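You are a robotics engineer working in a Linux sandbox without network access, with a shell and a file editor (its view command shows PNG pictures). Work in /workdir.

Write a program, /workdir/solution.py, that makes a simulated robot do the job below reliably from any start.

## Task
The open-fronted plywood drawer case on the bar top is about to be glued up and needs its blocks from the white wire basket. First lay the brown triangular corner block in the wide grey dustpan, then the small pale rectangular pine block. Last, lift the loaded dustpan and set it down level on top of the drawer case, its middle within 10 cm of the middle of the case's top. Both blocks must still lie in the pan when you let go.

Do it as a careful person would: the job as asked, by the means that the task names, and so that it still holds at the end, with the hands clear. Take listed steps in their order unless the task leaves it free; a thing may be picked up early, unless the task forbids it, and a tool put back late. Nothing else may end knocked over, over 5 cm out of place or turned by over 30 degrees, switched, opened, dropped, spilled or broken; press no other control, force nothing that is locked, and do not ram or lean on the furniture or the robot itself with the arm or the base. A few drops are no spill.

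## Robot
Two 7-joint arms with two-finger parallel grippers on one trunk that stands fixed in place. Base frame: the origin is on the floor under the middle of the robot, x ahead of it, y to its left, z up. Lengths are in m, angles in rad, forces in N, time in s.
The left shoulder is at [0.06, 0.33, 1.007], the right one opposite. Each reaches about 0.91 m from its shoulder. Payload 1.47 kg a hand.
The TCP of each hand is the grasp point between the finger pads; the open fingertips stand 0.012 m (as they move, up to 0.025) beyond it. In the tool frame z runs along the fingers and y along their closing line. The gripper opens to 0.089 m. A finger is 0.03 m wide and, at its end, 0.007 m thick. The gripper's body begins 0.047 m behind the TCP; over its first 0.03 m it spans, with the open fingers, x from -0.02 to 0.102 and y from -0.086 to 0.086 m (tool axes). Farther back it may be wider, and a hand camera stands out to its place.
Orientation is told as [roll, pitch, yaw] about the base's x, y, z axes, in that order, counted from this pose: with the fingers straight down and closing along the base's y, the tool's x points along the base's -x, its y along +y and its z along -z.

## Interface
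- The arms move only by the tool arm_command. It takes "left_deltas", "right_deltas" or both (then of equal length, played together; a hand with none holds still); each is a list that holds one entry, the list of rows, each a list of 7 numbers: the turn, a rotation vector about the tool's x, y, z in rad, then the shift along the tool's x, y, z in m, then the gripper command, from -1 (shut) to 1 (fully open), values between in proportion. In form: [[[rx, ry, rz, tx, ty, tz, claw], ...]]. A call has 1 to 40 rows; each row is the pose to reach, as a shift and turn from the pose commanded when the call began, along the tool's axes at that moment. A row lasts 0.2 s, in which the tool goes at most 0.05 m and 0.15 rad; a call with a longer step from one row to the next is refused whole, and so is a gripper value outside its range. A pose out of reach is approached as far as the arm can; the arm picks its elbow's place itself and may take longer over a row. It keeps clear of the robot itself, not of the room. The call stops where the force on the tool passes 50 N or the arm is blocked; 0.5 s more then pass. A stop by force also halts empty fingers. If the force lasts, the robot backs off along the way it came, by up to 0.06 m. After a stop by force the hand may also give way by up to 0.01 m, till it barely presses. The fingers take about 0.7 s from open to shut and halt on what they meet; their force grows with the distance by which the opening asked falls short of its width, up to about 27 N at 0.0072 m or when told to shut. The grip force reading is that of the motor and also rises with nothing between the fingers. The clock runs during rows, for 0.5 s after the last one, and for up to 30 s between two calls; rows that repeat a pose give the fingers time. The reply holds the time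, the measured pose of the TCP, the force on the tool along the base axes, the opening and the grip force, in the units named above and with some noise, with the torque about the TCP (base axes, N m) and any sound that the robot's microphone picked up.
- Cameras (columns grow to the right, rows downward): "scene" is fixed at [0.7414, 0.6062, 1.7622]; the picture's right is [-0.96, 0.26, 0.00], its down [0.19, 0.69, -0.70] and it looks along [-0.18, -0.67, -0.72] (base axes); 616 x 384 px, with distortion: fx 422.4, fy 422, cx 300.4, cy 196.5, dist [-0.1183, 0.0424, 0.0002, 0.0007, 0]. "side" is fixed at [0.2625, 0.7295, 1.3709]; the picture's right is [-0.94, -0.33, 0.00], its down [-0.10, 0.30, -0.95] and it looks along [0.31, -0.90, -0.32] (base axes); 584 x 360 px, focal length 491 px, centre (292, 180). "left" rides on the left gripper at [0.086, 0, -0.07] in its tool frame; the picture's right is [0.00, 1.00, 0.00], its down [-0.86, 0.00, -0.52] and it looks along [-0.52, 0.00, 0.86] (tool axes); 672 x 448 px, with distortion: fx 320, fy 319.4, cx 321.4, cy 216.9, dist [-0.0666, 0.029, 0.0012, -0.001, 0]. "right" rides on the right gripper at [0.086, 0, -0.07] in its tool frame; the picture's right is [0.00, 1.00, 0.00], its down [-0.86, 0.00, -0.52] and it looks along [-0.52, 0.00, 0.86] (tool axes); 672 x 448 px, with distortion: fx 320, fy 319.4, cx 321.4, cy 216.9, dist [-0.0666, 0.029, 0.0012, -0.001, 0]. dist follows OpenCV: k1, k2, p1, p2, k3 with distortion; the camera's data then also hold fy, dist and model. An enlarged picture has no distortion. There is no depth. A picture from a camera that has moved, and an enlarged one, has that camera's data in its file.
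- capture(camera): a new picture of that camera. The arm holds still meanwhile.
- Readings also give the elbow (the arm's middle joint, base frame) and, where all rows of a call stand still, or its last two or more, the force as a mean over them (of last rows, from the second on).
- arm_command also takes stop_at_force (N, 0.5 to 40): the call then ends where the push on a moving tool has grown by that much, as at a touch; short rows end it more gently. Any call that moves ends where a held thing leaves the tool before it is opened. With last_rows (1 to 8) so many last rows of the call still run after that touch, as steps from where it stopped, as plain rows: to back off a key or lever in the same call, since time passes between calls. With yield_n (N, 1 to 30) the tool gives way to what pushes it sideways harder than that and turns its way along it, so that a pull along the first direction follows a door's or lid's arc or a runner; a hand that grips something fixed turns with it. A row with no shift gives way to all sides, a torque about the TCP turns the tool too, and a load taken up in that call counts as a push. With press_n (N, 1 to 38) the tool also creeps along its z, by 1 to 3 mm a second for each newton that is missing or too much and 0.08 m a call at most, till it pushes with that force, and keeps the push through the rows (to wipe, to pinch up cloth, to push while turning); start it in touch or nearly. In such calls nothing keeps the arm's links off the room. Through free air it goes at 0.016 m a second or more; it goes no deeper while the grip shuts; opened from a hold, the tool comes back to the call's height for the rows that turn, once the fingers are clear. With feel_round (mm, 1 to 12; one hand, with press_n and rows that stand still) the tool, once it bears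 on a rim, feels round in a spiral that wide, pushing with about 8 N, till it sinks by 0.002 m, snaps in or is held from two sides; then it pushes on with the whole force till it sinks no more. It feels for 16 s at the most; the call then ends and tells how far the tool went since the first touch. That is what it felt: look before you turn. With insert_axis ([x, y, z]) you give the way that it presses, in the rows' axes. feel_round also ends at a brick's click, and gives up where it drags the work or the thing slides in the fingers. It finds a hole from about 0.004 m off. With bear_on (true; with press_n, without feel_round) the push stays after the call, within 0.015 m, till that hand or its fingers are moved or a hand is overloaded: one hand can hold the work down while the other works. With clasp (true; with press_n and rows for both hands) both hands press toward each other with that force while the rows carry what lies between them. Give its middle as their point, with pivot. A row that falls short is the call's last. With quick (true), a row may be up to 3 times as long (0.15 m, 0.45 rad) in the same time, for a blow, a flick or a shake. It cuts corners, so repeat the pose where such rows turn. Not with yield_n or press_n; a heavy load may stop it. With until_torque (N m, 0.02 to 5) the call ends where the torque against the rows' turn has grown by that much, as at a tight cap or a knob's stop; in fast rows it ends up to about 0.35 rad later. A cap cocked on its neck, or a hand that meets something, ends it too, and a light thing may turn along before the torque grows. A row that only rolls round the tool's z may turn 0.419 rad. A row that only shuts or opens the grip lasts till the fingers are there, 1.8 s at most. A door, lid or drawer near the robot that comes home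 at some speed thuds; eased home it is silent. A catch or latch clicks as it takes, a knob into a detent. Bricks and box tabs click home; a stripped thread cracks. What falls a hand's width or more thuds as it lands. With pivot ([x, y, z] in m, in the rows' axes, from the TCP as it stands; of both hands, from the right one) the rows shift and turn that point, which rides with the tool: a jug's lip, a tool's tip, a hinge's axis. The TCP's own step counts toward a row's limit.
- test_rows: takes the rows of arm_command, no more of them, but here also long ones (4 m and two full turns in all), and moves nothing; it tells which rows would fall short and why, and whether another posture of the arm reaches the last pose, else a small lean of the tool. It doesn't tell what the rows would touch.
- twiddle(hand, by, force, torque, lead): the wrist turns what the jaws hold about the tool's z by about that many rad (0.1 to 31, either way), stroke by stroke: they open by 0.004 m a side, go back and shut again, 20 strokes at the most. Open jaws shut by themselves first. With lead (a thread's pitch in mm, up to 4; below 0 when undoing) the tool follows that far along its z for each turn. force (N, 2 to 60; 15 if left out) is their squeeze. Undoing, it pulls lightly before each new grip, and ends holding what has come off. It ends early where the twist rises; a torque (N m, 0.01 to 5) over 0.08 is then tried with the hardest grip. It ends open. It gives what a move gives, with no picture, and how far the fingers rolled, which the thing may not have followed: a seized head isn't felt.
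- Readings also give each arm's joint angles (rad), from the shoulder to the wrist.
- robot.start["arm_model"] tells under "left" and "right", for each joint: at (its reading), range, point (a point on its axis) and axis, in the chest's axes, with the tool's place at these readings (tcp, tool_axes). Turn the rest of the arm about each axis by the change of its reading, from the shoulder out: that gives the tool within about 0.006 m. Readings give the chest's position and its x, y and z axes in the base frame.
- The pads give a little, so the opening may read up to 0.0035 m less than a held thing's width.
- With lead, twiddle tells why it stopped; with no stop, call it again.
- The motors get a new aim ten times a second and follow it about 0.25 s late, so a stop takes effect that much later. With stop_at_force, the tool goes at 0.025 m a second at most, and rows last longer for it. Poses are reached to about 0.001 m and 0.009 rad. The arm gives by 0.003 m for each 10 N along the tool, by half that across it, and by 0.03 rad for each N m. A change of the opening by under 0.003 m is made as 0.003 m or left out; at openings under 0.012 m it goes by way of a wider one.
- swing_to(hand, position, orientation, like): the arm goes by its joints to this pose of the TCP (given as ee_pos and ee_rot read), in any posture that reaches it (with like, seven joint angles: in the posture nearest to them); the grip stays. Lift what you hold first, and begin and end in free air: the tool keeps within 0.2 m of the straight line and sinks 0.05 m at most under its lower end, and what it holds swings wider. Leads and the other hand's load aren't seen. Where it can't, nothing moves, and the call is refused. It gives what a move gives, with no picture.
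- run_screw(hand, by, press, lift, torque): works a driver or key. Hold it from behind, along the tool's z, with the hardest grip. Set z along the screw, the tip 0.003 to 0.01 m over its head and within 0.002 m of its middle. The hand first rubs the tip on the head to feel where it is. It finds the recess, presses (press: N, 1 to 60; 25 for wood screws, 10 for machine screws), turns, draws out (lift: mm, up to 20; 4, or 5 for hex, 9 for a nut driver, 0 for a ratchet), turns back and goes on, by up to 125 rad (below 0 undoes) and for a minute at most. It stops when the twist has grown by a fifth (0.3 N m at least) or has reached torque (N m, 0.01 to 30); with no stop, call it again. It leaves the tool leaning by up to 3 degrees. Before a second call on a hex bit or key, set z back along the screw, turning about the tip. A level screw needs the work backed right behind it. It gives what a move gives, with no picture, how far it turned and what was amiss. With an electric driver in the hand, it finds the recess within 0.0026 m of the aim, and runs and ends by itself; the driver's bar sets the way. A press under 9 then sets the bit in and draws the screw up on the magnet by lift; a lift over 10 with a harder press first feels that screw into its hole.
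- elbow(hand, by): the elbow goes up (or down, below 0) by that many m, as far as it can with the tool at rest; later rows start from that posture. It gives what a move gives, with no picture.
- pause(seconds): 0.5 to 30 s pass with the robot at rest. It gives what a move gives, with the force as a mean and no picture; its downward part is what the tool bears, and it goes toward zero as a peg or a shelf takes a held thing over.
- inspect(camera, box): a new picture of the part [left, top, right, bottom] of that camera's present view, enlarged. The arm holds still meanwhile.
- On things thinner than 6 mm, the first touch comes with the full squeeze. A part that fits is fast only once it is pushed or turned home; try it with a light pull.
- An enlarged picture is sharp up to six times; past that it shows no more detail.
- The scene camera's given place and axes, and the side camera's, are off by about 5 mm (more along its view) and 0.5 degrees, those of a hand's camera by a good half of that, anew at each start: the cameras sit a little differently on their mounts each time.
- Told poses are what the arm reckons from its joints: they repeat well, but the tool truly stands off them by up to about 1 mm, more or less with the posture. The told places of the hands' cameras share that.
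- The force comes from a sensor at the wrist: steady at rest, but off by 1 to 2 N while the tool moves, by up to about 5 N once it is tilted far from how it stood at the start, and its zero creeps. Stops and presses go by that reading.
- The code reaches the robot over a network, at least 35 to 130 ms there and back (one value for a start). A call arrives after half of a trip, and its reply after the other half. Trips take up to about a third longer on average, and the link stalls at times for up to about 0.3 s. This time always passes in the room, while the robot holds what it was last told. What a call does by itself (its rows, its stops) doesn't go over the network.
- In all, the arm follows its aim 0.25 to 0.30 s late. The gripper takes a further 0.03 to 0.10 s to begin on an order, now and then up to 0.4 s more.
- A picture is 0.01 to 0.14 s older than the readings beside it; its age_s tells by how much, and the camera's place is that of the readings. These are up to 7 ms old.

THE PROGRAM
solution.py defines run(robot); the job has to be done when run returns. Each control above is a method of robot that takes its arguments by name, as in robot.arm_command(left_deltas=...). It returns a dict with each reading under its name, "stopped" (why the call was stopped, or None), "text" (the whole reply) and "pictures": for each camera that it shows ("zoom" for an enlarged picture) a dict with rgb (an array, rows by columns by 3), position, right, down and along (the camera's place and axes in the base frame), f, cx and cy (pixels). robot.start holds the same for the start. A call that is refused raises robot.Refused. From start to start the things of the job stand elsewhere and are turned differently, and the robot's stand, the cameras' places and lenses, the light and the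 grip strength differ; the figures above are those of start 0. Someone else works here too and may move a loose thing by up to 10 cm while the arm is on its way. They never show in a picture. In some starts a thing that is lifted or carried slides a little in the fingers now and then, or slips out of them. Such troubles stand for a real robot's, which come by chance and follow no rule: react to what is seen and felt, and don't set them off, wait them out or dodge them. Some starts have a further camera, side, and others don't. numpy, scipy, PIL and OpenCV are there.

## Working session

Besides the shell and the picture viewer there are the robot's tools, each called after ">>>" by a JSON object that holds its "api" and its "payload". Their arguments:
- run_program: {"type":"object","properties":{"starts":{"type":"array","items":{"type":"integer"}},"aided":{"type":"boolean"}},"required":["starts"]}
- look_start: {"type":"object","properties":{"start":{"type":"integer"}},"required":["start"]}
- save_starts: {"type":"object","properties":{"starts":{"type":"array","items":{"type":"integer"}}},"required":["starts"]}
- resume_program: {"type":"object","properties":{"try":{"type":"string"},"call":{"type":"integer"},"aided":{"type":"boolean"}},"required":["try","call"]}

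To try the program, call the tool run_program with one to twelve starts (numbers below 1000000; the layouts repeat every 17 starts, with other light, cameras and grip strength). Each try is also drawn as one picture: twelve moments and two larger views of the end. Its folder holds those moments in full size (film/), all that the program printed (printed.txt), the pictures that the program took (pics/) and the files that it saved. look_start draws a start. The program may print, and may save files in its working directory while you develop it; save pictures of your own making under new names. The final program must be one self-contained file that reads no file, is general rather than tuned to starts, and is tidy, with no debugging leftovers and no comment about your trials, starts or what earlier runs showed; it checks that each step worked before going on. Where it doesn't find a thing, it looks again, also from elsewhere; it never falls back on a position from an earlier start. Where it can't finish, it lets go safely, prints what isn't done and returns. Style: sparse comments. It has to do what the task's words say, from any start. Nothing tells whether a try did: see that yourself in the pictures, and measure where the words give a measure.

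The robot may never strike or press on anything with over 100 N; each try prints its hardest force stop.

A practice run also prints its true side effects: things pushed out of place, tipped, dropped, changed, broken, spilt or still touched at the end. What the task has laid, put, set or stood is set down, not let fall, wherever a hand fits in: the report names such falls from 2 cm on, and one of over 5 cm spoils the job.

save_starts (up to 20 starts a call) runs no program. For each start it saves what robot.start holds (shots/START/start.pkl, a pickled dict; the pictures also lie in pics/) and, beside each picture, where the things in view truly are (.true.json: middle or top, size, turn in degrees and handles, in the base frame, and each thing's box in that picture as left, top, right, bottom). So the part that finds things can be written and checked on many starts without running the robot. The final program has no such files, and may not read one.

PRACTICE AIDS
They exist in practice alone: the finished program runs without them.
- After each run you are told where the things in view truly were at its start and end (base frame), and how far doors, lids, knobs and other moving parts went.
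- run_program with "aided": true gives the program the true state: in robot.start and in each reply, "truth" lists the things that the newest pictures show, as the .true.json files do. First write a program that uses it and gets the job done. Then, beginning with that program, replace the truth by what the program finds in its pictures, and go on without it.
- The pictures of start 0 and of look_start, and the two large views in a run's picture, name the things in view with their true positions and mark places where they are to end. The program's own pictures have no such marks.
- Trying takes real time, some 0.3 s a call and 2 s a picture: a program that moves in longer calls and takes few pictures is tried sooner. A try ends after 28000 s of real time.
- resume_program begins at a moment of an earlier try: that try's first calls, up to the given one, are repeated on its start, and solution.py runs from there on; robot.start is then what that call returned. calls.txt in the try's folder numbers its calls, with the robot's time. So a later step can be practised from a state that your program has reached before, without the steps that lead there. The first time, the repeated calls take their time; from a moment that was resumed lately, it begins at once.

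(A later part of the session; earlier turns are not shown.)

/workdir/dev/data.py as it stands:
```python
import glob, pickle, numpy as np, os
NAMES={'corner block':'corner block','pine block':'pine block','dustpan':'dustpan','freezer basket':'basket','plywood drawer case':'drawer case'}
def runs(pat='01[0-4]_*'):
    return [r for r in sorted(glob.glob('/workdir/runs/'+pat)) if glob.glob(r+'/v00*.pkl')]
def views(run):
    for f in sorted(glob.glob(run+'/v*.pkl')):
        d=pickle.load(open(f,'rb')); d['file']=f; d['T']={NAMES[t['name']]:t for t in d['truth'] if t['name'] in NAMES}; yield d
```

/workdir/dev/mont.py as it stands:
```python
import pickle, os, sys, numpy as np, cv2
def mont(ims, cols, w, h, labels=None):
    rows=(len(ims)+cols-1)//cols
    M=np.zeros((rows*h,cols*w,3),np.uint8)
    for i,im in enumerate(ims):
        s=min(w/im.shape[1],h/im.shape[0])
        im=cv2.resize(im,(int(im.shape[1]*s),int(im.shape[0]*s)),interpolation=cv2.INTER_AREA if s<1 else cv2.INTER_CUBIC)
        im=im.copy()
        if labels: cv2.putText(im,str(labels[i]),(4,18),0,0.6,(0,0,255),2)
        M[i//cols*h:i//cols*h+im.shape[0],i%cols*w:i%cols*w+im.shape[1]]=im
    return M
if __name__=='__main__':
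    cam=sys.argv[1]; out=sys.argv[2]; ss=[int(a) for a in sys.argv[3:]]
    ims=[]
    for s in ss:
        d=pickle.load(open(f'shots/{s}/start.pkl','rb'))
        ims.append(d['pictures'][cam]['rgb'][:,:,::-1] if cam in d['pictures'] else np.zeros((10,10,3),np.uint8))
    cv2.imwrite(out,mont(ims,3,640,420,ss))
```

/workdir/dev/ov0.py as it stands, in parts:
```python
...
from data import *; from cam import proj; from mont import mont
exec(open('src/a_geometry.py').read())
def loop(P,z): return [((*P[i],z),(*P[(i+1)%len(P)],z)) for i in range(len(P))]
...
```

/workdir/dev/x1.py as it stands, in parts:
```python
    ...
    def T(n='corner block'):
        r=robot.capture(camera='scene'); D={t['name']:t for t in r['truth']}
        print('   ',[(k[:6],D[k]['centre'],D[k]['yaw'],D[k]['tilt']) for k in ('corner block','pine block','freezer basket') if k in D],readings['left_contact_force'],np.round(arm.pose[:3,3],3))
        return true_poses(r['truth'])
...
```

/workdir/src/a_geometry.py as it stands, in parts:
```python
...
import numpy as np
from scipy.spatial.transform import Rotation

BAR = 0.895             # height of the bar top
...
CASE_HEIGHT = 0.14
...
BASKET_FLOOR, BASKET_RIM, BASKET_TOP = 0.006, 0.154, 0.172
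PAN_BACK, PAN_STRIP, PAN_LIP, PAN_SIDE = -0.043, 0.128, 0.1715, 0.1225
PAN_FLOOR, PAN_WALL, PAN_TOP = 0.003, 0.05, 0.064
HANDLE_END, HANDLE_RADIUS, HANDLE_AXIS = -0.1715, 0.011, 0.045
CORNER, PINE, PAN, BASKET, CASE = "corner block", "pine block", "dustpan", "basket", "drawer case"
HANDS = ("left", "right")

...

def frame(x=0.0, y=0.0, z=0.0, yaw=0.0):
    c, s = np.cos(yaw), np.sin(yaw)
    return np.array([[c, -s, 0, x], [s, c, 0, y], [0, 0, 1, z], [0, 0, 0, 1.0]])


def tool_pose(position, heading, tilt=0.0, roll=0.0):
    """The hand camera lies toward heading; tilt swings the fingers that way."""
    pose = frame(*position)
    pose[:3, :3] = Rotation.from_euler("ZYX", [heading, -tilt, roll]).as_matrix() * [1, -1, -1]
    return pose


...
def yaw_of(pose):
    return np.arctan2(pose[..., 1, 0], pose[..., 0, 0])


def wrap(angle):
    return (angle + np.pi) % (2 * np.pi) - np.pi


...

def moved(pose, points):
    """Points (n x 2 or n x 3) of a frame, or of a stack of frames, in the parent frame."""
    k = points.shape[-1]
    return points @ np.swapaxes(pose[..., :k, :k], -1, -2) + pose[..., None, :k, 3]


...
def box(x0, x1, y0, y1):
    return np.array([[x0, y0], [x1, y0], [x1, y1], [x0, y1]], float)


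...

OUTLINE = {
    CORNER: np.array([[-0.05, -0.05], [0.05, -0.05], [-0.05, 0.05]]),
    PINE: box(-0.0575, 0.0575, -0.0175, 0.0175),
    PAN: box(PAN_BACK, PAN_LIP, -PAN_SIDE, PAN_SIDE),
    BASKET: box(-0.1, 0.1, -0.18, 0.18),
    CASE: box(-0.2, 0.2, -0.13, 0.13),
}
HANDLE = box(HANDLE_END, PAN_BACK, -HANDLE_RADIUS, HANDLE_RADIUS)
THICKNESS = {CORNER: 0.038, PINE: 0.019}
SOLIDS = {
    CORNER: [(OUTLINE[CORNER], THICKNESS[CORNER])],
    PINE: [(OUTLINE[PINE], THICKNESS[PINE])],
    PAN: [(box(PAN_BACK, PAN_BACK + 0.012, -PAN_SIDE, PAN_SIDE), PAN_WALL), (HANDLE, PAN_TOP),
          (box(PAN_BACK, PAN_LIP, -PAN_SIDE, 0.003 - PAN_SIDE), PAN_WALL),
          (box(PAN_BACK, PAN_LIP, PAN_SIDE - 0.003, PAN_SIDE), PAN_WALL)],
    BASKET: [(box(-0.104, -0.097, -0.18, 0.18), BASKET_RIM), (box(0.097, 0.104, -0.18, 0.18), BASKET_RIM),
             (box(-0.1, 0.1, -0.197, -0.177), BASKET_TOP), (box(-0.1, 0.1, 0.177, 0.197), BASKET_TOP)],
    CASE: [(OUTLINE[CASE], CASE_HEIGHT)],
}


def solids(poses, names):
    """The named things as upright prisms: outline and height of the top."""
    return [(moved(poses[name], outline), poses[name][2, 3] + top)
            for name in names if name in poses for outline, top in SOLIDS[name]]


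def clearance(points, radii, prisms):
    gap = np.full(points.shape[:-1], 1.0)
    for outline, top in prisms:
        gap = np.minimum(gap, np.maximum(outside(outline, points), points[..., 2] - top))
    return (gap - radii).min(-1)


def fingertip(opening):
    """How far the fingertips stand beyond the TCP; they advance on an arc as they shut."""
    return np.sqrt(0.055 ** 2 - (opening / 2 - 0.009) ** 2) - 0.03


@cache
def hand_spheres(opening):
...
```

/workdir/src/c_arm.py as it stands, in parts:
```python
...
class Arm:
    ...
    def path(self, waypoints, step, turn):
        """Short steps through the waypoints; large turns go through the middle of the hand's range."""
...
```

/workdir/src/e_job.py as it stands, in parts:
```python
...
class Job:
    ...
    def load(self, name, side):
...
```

```bash
cd /workdir; python3 - <<'EOF'
s=open('src/a_geometry.py').read()
a=s.index('OUTLINE = {'); b=s.index('def clearance')
s=s[:a]+'''OUTLINE = {
    CORNER: np.array([[-0.05, -0.05], [0.05, -0.05], [-0.05, 0.05]]),
    PINE: box(-0.0575, 0.0575, -0.0175, 0.0175),
    PAN: box(PAN_BACK, PAN_LIP, -PAN_SIDE, PAN_SIDE),
    BASKET: box(-0.1, 0.1, -0.18, 0.18),
    CASE: box(-0.2, 0.2, -0.13, 0.13),
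}
HEIGHT = {CORNER: 0.038, PINE: 0.019, PAN: PAN_WALL, BASKET: BASKET_RIM, CASE: CASE_HEIGHT}
CORNERS = {name: np.array([[*xy, z] for xy in OUTLINE[name] for z in (0, HEIGHT[name])]) for name in OUTLINE}
HANDLE = box(HANDLE_END, PAN_BACK, -HANDLE_RADIUS, HANDLE_RADIUS)
WALLS = {
    PAN: [(box(PAN_BACK, PAN_BACK + 0.012, -PAN_SIDE, PAN_SIDE), PAN_WALL), (HANDLE, PAN_TOP),
          (box(PAN_BACK, PAN_LIP, -PAN_SIDE, 0.003 - PAN_SIDE), PAN_WALL),
          (box(PAN_BACK, PAN_LIP, PAN_SIDE - 0.003, PAN_SIDE), PAN_WALL)],
    BASKET: [(box(-0.104, -0.097, -0.18, 0.18), BASKET_RIM), (box(0.097, 0.104, -0.18, 0.18), BASKET_RIM),
             (box(-0.1, 0.1, -0.197, -0.177), BASKET_TOP), (box(-0.1, 0.1, 0.177, 0.197), BASKET_TOP)],
}


def resting(name, roll, yaw):
    """The pose in which a thing that is turned like this stands on the origin."""
    pose = np.eye(4)
    pose[:3, :3] = Rotation.from_euler("zx", [yaw, roll], degrees=True).as_matrix()
    corners = moved(pose, CORNERS[name])
    pose[:3, 3] = -np.append(corners[:, :2].mean(0), corners[:, 2].min())
    return pose


# A block lies flat, unless it has tumbled onto a narrow side.
STANCES = {CORNER: [resting(CORNER, 0, 0), resting(CORNER, 90, 0), resting(CORNER, 90, -135)],
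           PINE: [resting(PINE, 0, 0), resting(PINE, 90, 0)]}


def stance_of(name, pose):
    return int(np.argmax([stance[2, :3] @ pose[2, :3] for stance in STANCES[name]]))


def footprint(name, pose):
    corners = moved(pose, CORNERS[name])[:, :2]
    return corners[ConvexHull(corners).vertices]


def displacement(name, a, b):
    return np.linalg.norm(moved(a, CORNERS[name]) - moved(b, CORNERS[name]), axis=1).max()


def solids(poses, names):
    """The named things as upright prisms: outline and height of the top."""
    prisms = []
    for name in names:
        pose = poses[name]
        if name in WALLS:
            prisms += [(moved(pose, outline), pose[2, 3] + top) for outline, top in WALLS[name]]
        else:
            prisms.append((footprint(name, pose), moved(pose, CORNERS[name])[:, 2].max()))
    return prisms


'''+s[b:]
s=s.replace('from scipy.spatial.transform','from scipy.spatial import ConvexHull\nfrom scipy.spatial.transform')
s=s.replace('HANDS = ("left", "right")','BLOCKS = (CORNER, PINE)')
open('src/a_geometry.py','w').write(s)
EOF
cat > src/b_sight.py <<'EOF'
# ---------------------------------------------------------------- sight

def ramp(values, low, high):
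    return np.clip((values - low) / (high - low), 0, 1)


def thin_grey(light, warmth):
    grey = ramp(warmth, -0.01, -0.11) * ramp(light, -0.9, -0.6)
    return 6 * cv2.morphologyEx(grey, cv2.MORPH_TOPHAT, np.ones((21, 21)))


# Cues are worked out from log brightness and warmth of colour, both relative to the bar top.
CUES = {
    "brown": lambda light, warmth: 3 * ramp(warmth, 0.15, 0.42) * ramp(warmth, 0.95, 0.75),
    "pale": lambda light, warmth: 2.5 * ramp(warmth, -0.01, 0.11) * ramp(warmth, 0.6, 0.4),
    "bright": lambda light, warmth: 5 * ramp(light, -0.7, 0.0) * ramp(warmth, -0.1, 0.05),
    "yellow": lambda light, warmth: 6 * ramp(warmth, -0.15, 0.35),
    "grey": lambda light, warmth: 2 * ramp(warmth, 0.05, -0.12) + 3 * ramp(light, 0, -1.2),
    "black": lambda light, warmth: 3 * ramp(light, -0.8, -1.8),
    "wire": thin_grey,
}


class View:
    """An undistorted picture with its camera."""

    def __init__(self, picture):
        f, cx, cy = picture["f"], picture["cx"], picture["cy"]
        lens = np.array([[f, 0, cx], [0, picture.get("fy", f), cy], [0, 0, 1]])
        rgb = cv2.undistort(np.float32(picture["rgb"]), lens, np.array(picture.get("dist", [0.0] * 5)))
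        logs = np.log(cv2.GaussianBlur(rgb, (0, 0), 0.7) + 8)
        self.light, self.warmth = logs.mean(2), logs @ np.float32([0.5, 0.5, -1])
        self.f, self.position = f, np.array(picture["position"])
        self.rays = lens @ np.array([picture["right"], picture["down"], picture["along"]])
        self.hidden = np.zeros(rgb.shape[:2], np.uint8)
        self.maps = {}

    def pixels(self, points):
        """Columns and rows of points; NaN behind the camera."""
        u, v, depth = ((points - self.position) @ self.rays.T).T
        return np.array([u, v]) / np.where(depth > 0.01, depth, np.nan)

    def colours(self, points):
        u, v = self.pixels(points)
        return [read(self.masked(image), u[None], v[None])[0] for image in (self.light, self.warmth)]

    def bar_colour(self):
        light, warmth = self.colours(grid(np.arange(0.45, 1, 0.02), np.arange(-0.8, 0.8, 0.02), [BAR]))
        lit = light > np.nanpercentile(light, 75) - 0.25
        return np.median(light[lit]), np.median(warmth[lit])

    def balance(self, light, warmth):
        self.light -= light
        self.warmth -= warmth

    def hide(self, corners):
        pixels = self.pixels(corners).T
        if np.isfinite(pixels).all():
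            cv2.fillConvexPoly(self.hidden, cv2.convexHull(np.ascontiguousarray(pixels, np.int32)), 1)
        self.maps.clear()

    def masked(self, image):
        return np.where(self.hidden, np.float32("nan"), image)

    def cue(self, name, blur):
        if (name, blur) not in self.maps:
            image = CUES[name](self.light, self.warmth)
            self.maps[name, blur] = self.masked(cv2.GaussianBlur(image, (0, 0), blur) if blur else image)
        return self.maps[name, blur]


def read(image, u, v):
    u, v = (np.float32(np.where(np.isnan(c), -9, c)) for c in (u, v))
    return cv2.remap(image, u, v, cv2.INTER_LINEAR, borderValue=np.nan)


class Edges:
    """Short pieces of edge, each between two faces whose tone in one cue is known."""

    def __init__(self, cue, edges, step, inset=1.0, outset=0.0, doubt=0.3):
        self.cue, self.inset, self.outset, self.doubt = cue, inset, outset, doubt
        pieces = []
        for a, b, left, right in edges:
            stops = np.linspace([*a, 1], [*b, 1], max(round(np.linalg.norm(np.subtract(a, b)) / step), 1) + 1)
            faces = [value for normal, tone in (left, right) for value in (*normal, -np.dot(normal, a), tone)]
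            pieces += [[*start, *end, *faces] for start, end in zip(stops, stops[1:])]
        self.starts, self.ends, self.left, self.right = np.split(np.float32(pieces).T, [4, 8, 13])

    def evidence(self, view, poses, reach):
        """For each pose: the length of edge borne out less the length missed, and the length in sight."""
        eye = np.float32(np.linalg.inv(poses) @ [*view.position, 1])
        tone = (eye @ self.left[:4] >= 0) * self.left[4] - (eye @ self.right[:4] >= 0) * self.right[4]
        camera = np.float32(np.column_stack([view.rays, -view.rays @ view.position]) @ poses).transpose(1, 0, 2)
        a, b = camera @ self.starts, camera @ self.ends
        scale = view.f / np.where(np.minimum(a[2], b[2]) > 0.03, a[2], np.nan)
        a, b = a[:2] / a[2], b[:2] / b[2]
        middle, length = (a + b) / 2, np.hypot(*(b - a)) + 1e-6
        inward = np.array([b[1] - a[1], a[0] - b[0]]) * (np.sign(tone) / length)
        offset = np.maximum(reach * scale, 1.5)
        image = view.cue(self.cue, int(0.4 * reach * view.f / np.median(np.linalg.norm(eye[:, :3], axis=1))))
        contrast = np.tanh(read(image, *(middle + inward * (offset * self.inset)))
                           - read(image, *(middle - inward * (offset + self.outset * scale))))
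        weight = abs(tone) * length / scale
        return np.array([np.nansum(weight * (contrast - self.doubt), 1), np.nansum(weight * np.isfinite(contrast), 1)])


def prism_edges(outline, low, high, top_tone=1.0, axes=(0, 1, 2)):
    under, over = (np.column_stack([outline, [z] * len(outline)])[:, axes] for z in (low, high))
    faces = [(over, top_tone), (under[::-1], 1.0)]
    faces += [(np.array([under[i - 1], under[i], over[i], over[i - 1]]), 1.0) for i in range(len(outline))]
    sides = {(tuple(face[i - 1]), tuple(face[i])): (np.cross(face[1] - face[0], face[2] - face[1]), tone)
             for face, tone in faces for i in range(len(face))}
    return [(a, b, sides[a, b], sides[b, a]) for a, b in sides if a < b]


def flat_edges(outline, z):
    return [((*outline[i - 1], z), (*outline[i], z), ((0, 0, 0), 1.0), ((0, 0, 0), 0.0)) for i in range(len(outline))]


class Looks:
    """How a thing shows in pictures: its edges, the length of them that one good view holds, and its radius."""

    def __init__(self, parts, length, radius, step=None, period=2 * np.pi, stance=np.eye(4)):
        self.parts, self.length, self.radius, self.step, self.period, self.stance = parts, length, radius, step, period, stance

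    def evidence(self, views, poses, reach):
        chunks = [sum(part.evidence(view, poses[i:i + 4000], reach) for part in self.parts for view in views)
                  for i in range(0, len(poses), 4000)]
        return np.hstack(chunks) / self.length

    def refine(self, views, poses, reach, freedom=UPRIGHT, finest=0.0015):
        """The best match near any of the poses."""
        random = np.random.default_rng(0)
        spread = 0.7 * np.multiply(freedom, [1, 1, 1] + [1 / self.radius] * 3)
        for reach in np.geomspace(reach, finest, 10):
            steps = random.normal(size=(len(poses), 60 * sum(freedom), 6)) * spread * reach
            support = self.evidence(views, nudged(poses[:, None], steps).reshape(-1, 4, 4), reach)[0]
            best = np.argsort(-support.reshape(len(poses), -1))[:, :15, None]
            poses = nudged(poses, np.take_along_axis(steps, best, 1).mean(1))
            support, seen = self.evidence(views, poses, max(reach, 2 * finest))
            poses = poses[np.argsort(-support)[:max(round(0.75 * len(poses)), 1)]]
        seen = seen[support.argmax()]
        return Match(poses[0], support.max() / max(seen, 0.6), seen)

    def search(self, views, area, ground):
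        """The best match within an area (x0, x1, y0, y1), standing at the heights ground(places)."""
        spots = grid(np.arange(*area[:2], self.step), np.arange(*area[2:], self.step),
                     np.arange(0, self.period, self.step / self.radius))
        poses = frame(*spots.T[:2], ground(spots), spots[:, 2]) @ self.stance
        support = self.evidence(views, poses, 0.8 * self.step)[0]
        seeds = []
        for _ in range(16):
            seeds.append(support.argmax())
            dx, dy, turn = (spots - spots[seeds[-1]]).T
            support[(np.hypot(dx, dy) < 1.9 * self.step) & (abs(wrap(turn)) < 0.5)] = -np.inf
        return self.refine(views, poses[seeds], 0.8 * self.step)


@dataclass
class Match:
    pose: np.ndarray
    quality: float      # about 0.5 for a true match and 0 for none
    seen: float         # how much of the thing was in sight, in good views


def block_looks(name, stance):
    shape = prism_edges(OUTLINE[name], 0, HEIGHT[name])
    if name == CORNER:
        return Looks([Edges("brown", shape, 0.015)], 0.36, 0.05, 0.012, stance=stance)
    top = [(*moved(np.linalg.inv(stance), np.array([a, b])), left, right) for a, b, left, right
           in flat_edges(footprint(name, stance), moved(stance, CORNERS[name])[:, 2].max())]
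    return Looks([Edges("pale", shape, 0.015), Edges("bright", top, 0.015)], 0.6, 0.05, 0.01, np.pi, stance)


def pan_looks():
    profile = np.array([[0, PAN_BACK], [PAN_WALL, PAN_BACK], [PAN_WALL, 0.01], [PAN_FLOOR, PAN_LIP], [0, PAN_LIP]])
    return Looks([Edges("grey", prism_edges(profile, -PAN_SIDE, PAN_SIDE, axes=(1, 2, 0)), 0.03),
                  Edges("grey", flat_edges(HANDLE, HANDLE_AXIS), 0.02, inset=0.5),
                  Edges("black", flat_edges(box(PAN_STRIP, PAN_LIP, -0.12, 0.12), PAN_FLOOR), 0.03)], 1.8, 0.14, 0.025)


def basket_looks():
    wires = [[(x, -0.16), (x, 0.16)] for x in (-0.099, 0.099)] + [[(-0.08, y), (0.08, y)] for y in (-0.179, 0.179)]
    edges = [edge for wire in wires for z in (0.003, BASKET_RIM - 0.003) for edge in flat_edges(wire, z)]
    return Looks([Edges("wire", edges, 0.04, inset=0, outset=0.006, doubt=0.05)], 3.8, 0.18, 0.02, np.pi)


def pad_looks(opening):
    y, tip = opening / 2 + 0.0008, fingertip(opening)
    pads = [prism_edges(box(-0.015, 0.015, low, low + 0.007), tip - 0.037, tip) for low in (y, -y - 0.007)]
    return Looks([Edges("black", pad, 0.004) for pad in pads], 0.2, 0.05)


def finger_hulls(opening):
    y, tip = opening / 2, fingertip(opening)
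    sections = [(0.009, 0.001), (0.014, -0.038), (0.04, -0.075)]
    return [np.array([[x, side * (y + out), tip + z] for thickness, z in sections[i:i + 2]
                      for x in (-0.017, 0.017) for out in (0, thickness)]) for side in (-1, 1) for i in (0, 1)]


LOOKS = {name: [block_looks(name, stance) for stance in STANCES[name]] for name in BLOCKS}
LOOKS[PAN], LOOKS[BASKET] = [pan_looks()], [basket_looks()]
LOOKS[CASE] = [Looks([Edges("yellow", prism_edges(OUTLINE[CASE], 0, CASE_HEIGHT, 0.3), 0.03)], 1.2, 0.2, 0.03, np.pi)]
EOF
python3 - <<'EOF'
s=open('/workdir/src/a_geometry.py').read()
s=s.replace('''def frame(x=0.0, y=0.0, z=0.0, yaw=0.0):
    c, s = np.cos(yaw), np.sin(yaw)
    return np.array([[c, -s, 0, x], [s, c, 0, y], [0, 0, 1, z], [0, 0, 0, 1.0]])
''','''def frame(x=0.0, y=0.0, z=0.0, yaw=0.0):
    """An upright frame, or a stack of them."""
    c, s = np.cos(yaw), np.sin(yaw)
    entries = np.stack(np.broadcast_arrays(c, -s, 0, x, s, c, 0, y, 0, 0, 1, z, 0, 0, 0, 1), -1)
    return entries.reshape(*entries.shape[:-1], 4, 4)


def grid(*axes):
    return np.stack(np.meshgrid(*axes, indexing="ij"), -1).reshape(-1, len(axes))
''')
s=s.replace('''def moved(pose, points):''','''def nudged(poses, steps):
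    """Poses shifted, and turned about their own origins, by steps of six numbers."""
    turns = Rotation.from_rotvec(steps[..., 3:].reshape(-1, 3)).as_matrix().reshape(*steps.shape[:-1], 3, 3)
    result = np.broadcast_to(poses, (*steps.shape[:-1], 4, 4)).copy()
    result[..., :3, :3] = turns @ result[..., :3, :3]
    result[..., :3, 3] += steps[..., :3]
    return result


def moved(pose, points):''')
s=s.replace('BLOCKS = (CORNER, PINE)\n','BLOCKS = (CORNER, PINE)\nUPRIGHT, SHIFTING, FREE = (1, 1, 0, 0, 0, 1), (1, 1, 1, 0, 0, 0), (1, 1, 1, 1, 1, 1)\n')
open('/workdir/src/a_geometry.py','w').write(s)
EOF
cat > dev/p1.py <<'EOF'
import sys,time; sys.path.insert(0,'/workdir/dev')
from data import *
for f in ('a_geometry','b_sight'): exec(open(f'/workdir/src/{f}.py').read())
def mkview(d,c,bar,hide_held=True):
    v=View(d['pictures'][c]); a=d['arms'].get(c)
    first=c not in bar
    if first: bar[c]=v.bar_colour()
    v.balance(*bar[c])
    if a:
        if first:
            m=pad_looks(a['gap']).refine([v],a['pose'][None],0.004,SHIFTING,0.0003); bar[c+'o']=-(np.linalg.inv(a['pose'])@m.pose)[:3,3]; bar[c+'q']=m.quality
        v.position=v.position+a['pose'][:3,:3]@bar[c+'o']
        [v.hide(moved(a['pose'],h)) for h in finger_hulls(a['gap'])]
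        if a['holding'] in BLOCKS and hide_held:
            V=CORNERS[a['holding']]; V=V+0.15*(V-V.mean(0)); v.hide(moved(a['pose']@np.linalg.inv(a['grip']),V))
    return v
def err(n,p,t):
    dy=np.degrees(wrap(yaw_of(p)-yaw_of(t))); 
    if LOOKS[n][0].period<4: dy=(dy+90)%180-90
    c=CORNERS[n].mean(0)[None]
    return (moved(p,c)-moved(t,c))[0,:2]*1000,dy
def ground_of(d,n):
    z=d['known'][n][2,3]; return lambda s: z
if __name__=='__main__':
    names=[n for n in LOOKS if n.split()[0] in sys.argv[2].split(',')] if len(sys.argv)>2 else list(LOOKS)
    for r in runs(sys.argv[1]):
        d=next(views(r)); bar={}; V=[mkview(d,c,bar) for c in ('left','right')]; s=r[-11:]
        for n in names:
            t=time.time(); m=LOOKS[n][0].search(V,(0.3,1.05,-0.8,0.8),ground_of(d,n)); dp,dy=err(n,m.pose,d['known'][n])
            s+=f' | {n[:4]} q{m.quality:.2f} s{m.seen:.1f} {dp[0]:+.0f},{dp[1]:+.0f} {dy:+.0f}°'
        print(s,f"{bar['leftq']:.2f} {bar['rightq']:.2f}",flush=True)
EOF
cat > dev/p6.py <<'EOF'
import sys; sys.path.insert(0,"/workdir/dev"); from inc import inc; inc("p1",globals())
rng=np.random.default_rng(1); R={}
for r in runs(sys.argv[1]):
    bar={}
    for d in views(r):
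        V={c:mkview(d,c,bar) for c in d['pictures']}
        if d['tag'] not in('corner','pine','dustpan'): continue
        n={'corner':CORNER,'pine':PINE,'dustpan':PAN}[d['tag']]; c=list(V)[0]
        if n not in d['T'] or d['T'][n].get('tilt',0)>2: continue
        t=d['known'][n]; L=LOOKS[n][0]; p0=nudged(t,rng.normal(size=6)*[.004,.004,0,0,0,.03])
        m=L.refine([V[c]],p0[None],0.01); dp,dy=err(n,m.pose,t)
        fq=[]
        for k in range(3):
            a=rng.uniform(0,6.3); f=L.refine([V[c]],nudged(t,np.array([np.cos(a),np.sin(a),0,0,0,0])*rng.uniform(.03,.07))[None],0.01)
            if displacement(n,f.pose,t)>0.015: fq.append(f.quality)
        key=(n,bool(d['arms'][c]['holding'])); R.setdefault(key,[]).append([*dp,dy,m.quality,m.seen,max(fq,default=0)])
        if np.abs(dp).max()>4 or abs(dy)>3 or m.quality<0.25 or max(fq,default=0)>0.3: print(d['file'][14:],c,key,dp.round(1),round(dy,1),f'q{m.quality:.2f} s{m.seen:.2f} false{max(fq,default=0):.2f}',flush=True)
for k,a in R.items(): print(k,len(a),np.percentile(a,[0,10,50,90,100],axis=0).T.round(2).tolist())
EOF
python3 dev/p1.py '01[034]*' & python3 dev/p6.py '01[034]*' > /tmp/p4.txt; wait; cat /tmp/p4.txt
```

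```text
/010_start0 | corn q0.60 s2.1 +2,+0 +1° | pine q0.33 s2.1 -1,+2 -0° | dust q0.53 s1.6 +2,-1 -1° | bask q0.50 s1.6 +2,-2 -1° | draw q0.42 s2.2 +2,+0 +1° 0.34 0.39
/010_start2 | corn q0.46 s2.0 -0,-2 +1° | pine q0.48 s1.5 -1,-1 +1° | dust q0.41 s1.9 +2,-3 -0° | bask q0.35 s1.3 +2,-34 +0° | draw q0.45 s2.2 +1,+1 +1° 0.31 0.22
/010_start3 | corn q0.67 s1.0 +5,-0 -0° | pine q0.41 s1.1 +3,-1 -1° | dust q0.42 s1.8 +2,+4 -0° | bask q0.84 s0.7 +3,-0 -0° | draw q0.38 s2.2 -4,+1 +2° 0.45 0.40
013_start18 | corn q0.64 s0.6 +3,+1 -1° | pine q0.50 s1.1 -0,+4 +1° | dust q0.17 s0.4 +19,+1 +6° | bask q0.82 s0.8 -0,+2 -0° | draw q0.48 s1.6 -2,+6 +0° 0.43 0.46
013_start21 | corn q0.34 s0.3 +4,+0 +0° | pine q0.16 s1.9 +352,-1092 -87° | dust q0.49 s1.1 -2,+0 -0° | bask q0.74 s0.5 +3,+1 -0° | draw q0.41 s2.0 -0,+3 +1° 0.42 0.39
013_start22 | corn q0.58 s1.8 +1,-0 +0° | pine q0.53 s1.1 -1,-0 +1° | dust q0.63 s1.4 +1,+5 +0° | bask q0.90 s1.1 +1,+1 +1° | draw q0.48 s2.1 +1,-0 -0° 0.54 0.47
014_start23 | corn q0.64 s1.6 +3,+0 +0° | pine q0.34 s1.9 +4,+1 +5° | dust q0.49 s1.3 +6,+2 -0° | bask q0.87 s1.1 +3,+0 -1° | draw q0.50 s2.1 +3,-3 -1° 0.43 0.40
014_start24 | corn q0.60 s1.9 +0,-2 +1° | pine q0.36 s1.4 +1,-2 +0° | dust q0.57 s1.4 -2,-1 +0° | bask q0.85 s1.2 +0,-0 +0° | draw q0.37 s2.4 -0,+0 +0° 0.43 0.49
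014_start25 | corn q0.52 s1.8 +1,-1 +0° | pine q0.37 s1.3 +1,+0 -0° | dust q0.51 s1.6 -0,-2 +1° | bask q0.84 s1.2 +2,+1 +0° | draw q0.44 s2.4 -0,-1 -0° 0.42 0.48
014_start26 | corn q0.64 s1.9 +4,+0 +0° | pine q0.33 s2.1 +2,-0 -1° | dust q0.41 s1.5 +5,+0 +0° | bask q0.89 s1.3 +4,+2 -0° | draw q0.49 s2.1 +3,+2 -0° 0.48 0.48
014_start27 | corn q0.67 s1.4 +3,-2 +1° | pine q0.35 s2.1 +1,-1 -2° | dust q0.62 s1.6 +2,-2 -0° | bask q0.82 s1.4 +3,-0 +0° | draw q0.46 s2.0 +3,-0 -0° 0.52 0.53
014_start29 | corn q0.35 s0.3 +3,+2 -1° | pine q0.25 s1.5 -41,-452 -89° | dust q0.61 s1.1 -2,+3 +0° | bask q0.73 s0.5 -0,+2 -0° | draw q0.51 s1.9 -0,+1 -0° 0.33 0.32
014_start30 | corn q0.65 s1.8 +2,+0 +0° | pine q0.30 s2.2 +1,-0 -0° | dust q0.52 s1.5 +3,-0 -0° | bask q0.87 s1.4 +1,+3 -0° | draw q0.49 s2.1 +2,+4 -0° 0.56 0.52
014_start31 | corn q0.59 s1.9 +0,-3 +1° | pine q0.36 s1.6 +2,-2 -2° | dust q0.57 s1.7 -1,+2 +0° | bask q0.91 s1.3 +1,-1 -0° | draw q0.43 s2.0 -1,-1 -0° 0.46 0.55
014_start32 | corn q0.51 s0.5 +4,-2 +0° | pine q0.57 s1.1 +4,-2 +1° | dust q0.61 s0.9 +2,-4 -1° | bask q0.82 s0.8 +4,-3 +0° | draw q0.52 s1.8 +5,-2 +0° 0.44 0.39
014_start33 | corn q0.58 s2.1 +3,+3 +1° | pine q0.43 s1.4 +4,+0 -1° | dust q0.54 s1.2 +1,+5 -0° | bask q0.85 s1.2 +2,+4 -0° | draw q0.47 s2.1 +2,+3 +0° 0.45 0.42
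010_start0/v09_dustpan.pkl left ('dustpan', True) [-1.7  0.7] -0.8 q0.25 s0.32 false0.08
010_start2/v04_dustpan.pkl left ('dustpan', True) [-3.  -0.4] 0.5 q0.17 s0.26 false0.05
010_start2/v08_dustpan.pkl left ('dustpan', True) [ 4.1 -1.9] 1.1 q0.36 s0.37 false0.01
010_start2/v09_dustpan.pkl left ('dustpan', True) [-0.8 -3.2] -0.8 q0.17 s0.34 false-0.10
010_start2/v12_dustpan.pkl right ('dustpan', False) [-2.  13.6] 0.3 q0.14 s0.43 false0.03
010_start3/v04_dustpan.pkl left ('dustpan', True) [ 3.  -4.5] 0.8 q0.11 s0.16 false0.05
010_start3/v08_dustpan.pkl left ('dustpan', True) [4.7 1.6] -1.3 q0.40 s0.42 false0.14
010_start3/v09_dustpan.pkl left ('dustpan', True) [7.  3.7] -0.8 q0.28 s0.45 false0.05
013_start18/v04_dustpan.pkl right ('dustpan', True) [-0.2  0.3] -0.6 q0.14 s0.15 false0.08
013_start18/v09_dustpan.pkl right ('dustpan', True) [6.9 2.6] -0.1 q0.46 s0.55 false-0.10
013_start21/v03_dustpan.pkl left ('dustpan', True) [2.2 3.7] -2.0 q0.11 s0.32 false0.02
013_start21/v04_dustpan.pkl left ('dustpan', True) [6.2 1.4] 0.7 q0.12 s0.17 false0.05
013_start21/v07_pine.pkl left ('pine block', False) [0.1 0.7] 0.6 q0.57 s0.86 false0.45
013_start21/v08_dustpan.pkl left ('dustpan', True) [-0.3 -1.1] 0.1 q0.19 s0.37 false0.15
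013_start21/v09_dustpan.pkl left ('dustpan', True) [3.8 2.6] -2.5 q0.06 s0.39 false0.11
013_start21/v12_dustpan.pkl left ('dustpan', False) [-1.4  2.8] 0.4 q0.23 s0.43 false0.19
013_start22/v01_dustpan.pkl right ('dustpan', False) [1.4 4.9] 0.5 q0.65 s0.77 false0.29
013_start22/v02_dustpan.pkl right ('dustpan', False) [-1.1  4.1] 0.2 q0.42 s0.50 false0.16
013_start22/v09_dustpan.pkl left ('dustpan', True) [-2.3 -2.5] -0.7 q0.25 s0.38 false0.16
013_start22/v10_dustpan.pkl left ('dustpan', True) [ 3.7 -0.7] 1.4 q0.10 s0.11 false0.03
013_start22/v13_pine.pkl left ('pine block', False) [ 0.1 -0.2] 0.8 q0.55 s0.97 false0.32
013_start22/v14_dustpan.pkl left ('dustpan', True) [4.4 2. ] -1.6 q0.17 s0.38 false0.00
013_start22/v15_dustpan.pkl left ('dustpan', True) [ 3.1 -4.9] 4.8 q0.14 s0.34 false0.14
014_start23/v03_dustpan.pkl left ('dustpan', True) [-2.3 -4.6] -0.5 q0.48 s0.42 false0.30
014_start23/v04_dustpan.pkl left ('dustpan', True) [-4.9 -4.7] -1.9 q0.36 s0.36 false-0.06
014_start23/v14_dustpan.pkl left ('dustpan', True) [ 5.2 -2.6] 0.1 q0.33 s0.36 false0.12
014_start23/v15_dustpan.pkl left ('dustpan', True) [-1.1 -4.7] 0.3 q0.24 s0.38 false0.11
014_start23/v18_dustpan.pkl right ('dustpan', False) [-4.3 -4.7] 1.5 q0.22 s0.43 false0.11
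014_start24/v07_dustpan.pkl left ('dustpan', True) [ 5.5 -3.1] 0.3 q0.24 s0.32 false-0.10
014_start24/v14_dustpan.pkl right ('dustpan', False) [-5.2 -4.6] 0.6 q0.26 s0.93 false0.07
014_start24/v15_dustpan.pkl right ('dustpan', False) [-7.2 -5.3] 1.6 q0.18 s0.43 false0.05
014_start25/v12_dustpan.pkl right ('dustpan', False) [-1.4 -1.1] -0.2 q0.24 s0.42 false0.12
014_start26/v05_corner.pkl left ('corner block', False) [1.6 0.5] 0.1 q0.68 s0.99 false0.32
014_start26/v17_corner.pkl left ('corner block', False) [1.5 0.5] -0.3 q0.68 s0.99 false0.31
014_start27/v02_dustpan.pkl right ('dustpan', False) [ 6.1 -3.4] -2.1 q0.17 s0.43 false-0.03
014_start27/v18_dustpan.pkl right ('dustpan', False) [-3.4 19.1] 0.9 q0.20 s0.43 false0.07
014_start29/v01_corner.pkl left ('corner block', False) [-2.2  0.8] -0.1 q0.67 s0.93 false0.30
014_start29/v03_dustpan.pkl left ('dustpan', True) [-0.   1.3] 0.0 q0.10 s0.29 false0.04
014_start29/v04_dustpan.pkl left ('dustpan', True) [4.9 4.6] 1.5 q0.12 s0.16 false0.06
014_start29/v08_dustpan.pkl left ('dustpan', True) [-0.7  1.6] 0.8 q0.23 s0.37 false0.04
014_start29/v09_dustpan.pkl left ('dustpan', True) [ 4.7 -4.1] 4.3 q0.24 s0.37 false0.06
014_start29/v12_dustpan.pkl left ('dustpan', False) [-3.9  5. ] 1.5 q0.23 s0.43 false0.24
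014_start31/v02_dustpan.pkl right ('dustpan', False) [1.2 1.6] 1.1 q0.23 s0.41 false0.06
014_start32/v01_corner.pkl right ('corner block', False) [0.4 0.1] 0.5 q0.67 s0.93 false0.31
014_start32/v04_dustpan.pkl right ('dustpan', True) [ 1.3 -0.8] -0.2 q0.13 s0.15 false0.10
014_start32/v07_pine.pkl right ('pine block', False) [ 1.3 -0.6] 0.8 q0.59 s0.97 false0.43
014_start33/v07_dustpan.pkl left ('dustpan', True) [-0.9 -1.5] -2.2 q0.14 s0.15 false0.10
014_start33/v11_dustpan.pkl left ('dustpan', True) [7.5 0. ] -0.1 q0.38 s0.39 false-0.08
014_start33/v12_dustpan.pkl left ('dustpan', True) [ 8.9 -0.6] -0.2 q0.35 s0.61 false0.04
('dustpan', False) 34 [[-7.18, -3.88, -0.97, 1.85, 6.1], [-5.27, -3.64, 1.95, 4.63, 19.15], [-2.07, -0.43, 0.28, 1.21, 1.57], [0.14, 0.21, 0.45, 0.64, 0.65], [0.41, 0.42, 0.69, 0.97, 0.97], [-0.15, 0.02, 0.12, 0.23, 0.29]]
('corner block', False) 68 [[-2.2, -0.92, 1.2, 2.72, 3.23], [-2.4, -0.7, 0.51, 1.26, 1.83], [-1.25, -0.72, -0.26, 0.32, 0.64], [0.66, 0.68, 0.68, 0.69, 0.69], [0.8, 0.81, 0.97, 1.0, 1.05], [-0.16, -0.1, 0.02, 0.21, 0.32]]
('dustpan', True) 52 [[-4.9, -2.24, 0.15, 5.47, 8.94], [-4.91, -4.08, -0.98, 2.62, 4.58], [-2.49, -1.62, -0.2, 1.1, 4.75], [0.06, 0.12, 0.3, 0.54, 0.61], [0.11, 0.16, 0.37, 0.6, 0.7], [-0.1, -0.04, 0.06, 0.16, 0.3]]
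('pine block', False) 26 [[-0.64, 0.12, 1.38, 2.13, 2.46], [-1.16, -1.02, -0.24, 0.15, 0.66], [-0.74, -0.49, 0.17, 0.79, 1.11], [0.32, 0.41, 0.47, 0.58, 0.59], [0.83, 0.87, 0.97, 1.04, 1.04], [-0.05, 0.08, 0.18, 0.3, 0.45]]
```

```bash
cd /workdir; cat > dev/p2.py <<'EOF'
import sys; sys.path.insert(0,"/workdir/dev"); from inc import inc; inc("p1",globals())
from mont import mont
def draw(im,v,L,pose,col=(255,255,255)):
    for e in L.parts:
        eye=np.linalg.inv(pose)@[*v.position,1]; tone=(eye@e.left[:4]>=0)*e.left[4]-(eye@e.right[:4]>=0)*e.right[4]
        for k in (0.25,0.75):
            for u in v.pixels(moved(pose,(k*e.starts+(1-k)*e.ends)[:3].T[tone!=0])).T:
                if np.isfinite(u).all() and abs(u).max()<2000: cv2.circle(im,tuple(np.round(u).astype(int).tolist()),1,col,-1)
def show(v,q):
    m=v.cue(q,0) if q in CUES else (v.light+2.2)*1.8 if q=='light' else (v.warmth+0.25)*10
    im=cv2.applyColorMap(np.clip(np.nan_to_num(m)*50,0,255).astype(np.uint8),cv2.COLORMAP_TURBO); im[v.hidden>0]//=2; im[v.hidden>0]+=60; return im
def undist(p):
    K=np.array([[p['f'],0,p['cx']],[0,p['fy'],p['cy']],[0,0,1]]); return cv2.undistort(p['rgb'],K,np.array(p['dist']))[:,:,::-1].copy()
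if __name__=='__main__':
  ims=[];L=[]; n=[k for k in LOOKS if k.startswith(sys.argv[2])]
  for a in sys.argv[3:]:
    f,c=a.split(':'); d=pickle.load(open(f,'rb')); bar={}; mkview(next(views(os.path.dirname(f))),c,bar); v=mkview(d,c,bar)
    for q in sys.argv[1].split(','):
        im=undist(d['pictures'][c]) if q=='rgb' else show(v,q)
        if n and q=='rgb': draw(im,v,LOOKS[n[0]][0],d['known'][n[0]],(0,0,255))
        ims.append(im); L.append(f[9:20]+c+' '+q)
  cv2.imwrite('/workdir/dev/m1.png',mont(ims,3,660,440,L))
EOF
python3 dev/p2.py rgb,warmth,light dust runs/014_start27/v18_dustpan.pkl:right runs/014_start24/v14_dustpan.pkl:right runs/013_start21/v09_dustpan.pkl:left runs/013_start22/v01_dustpan.pkl:right
```

```text
(no output)
```

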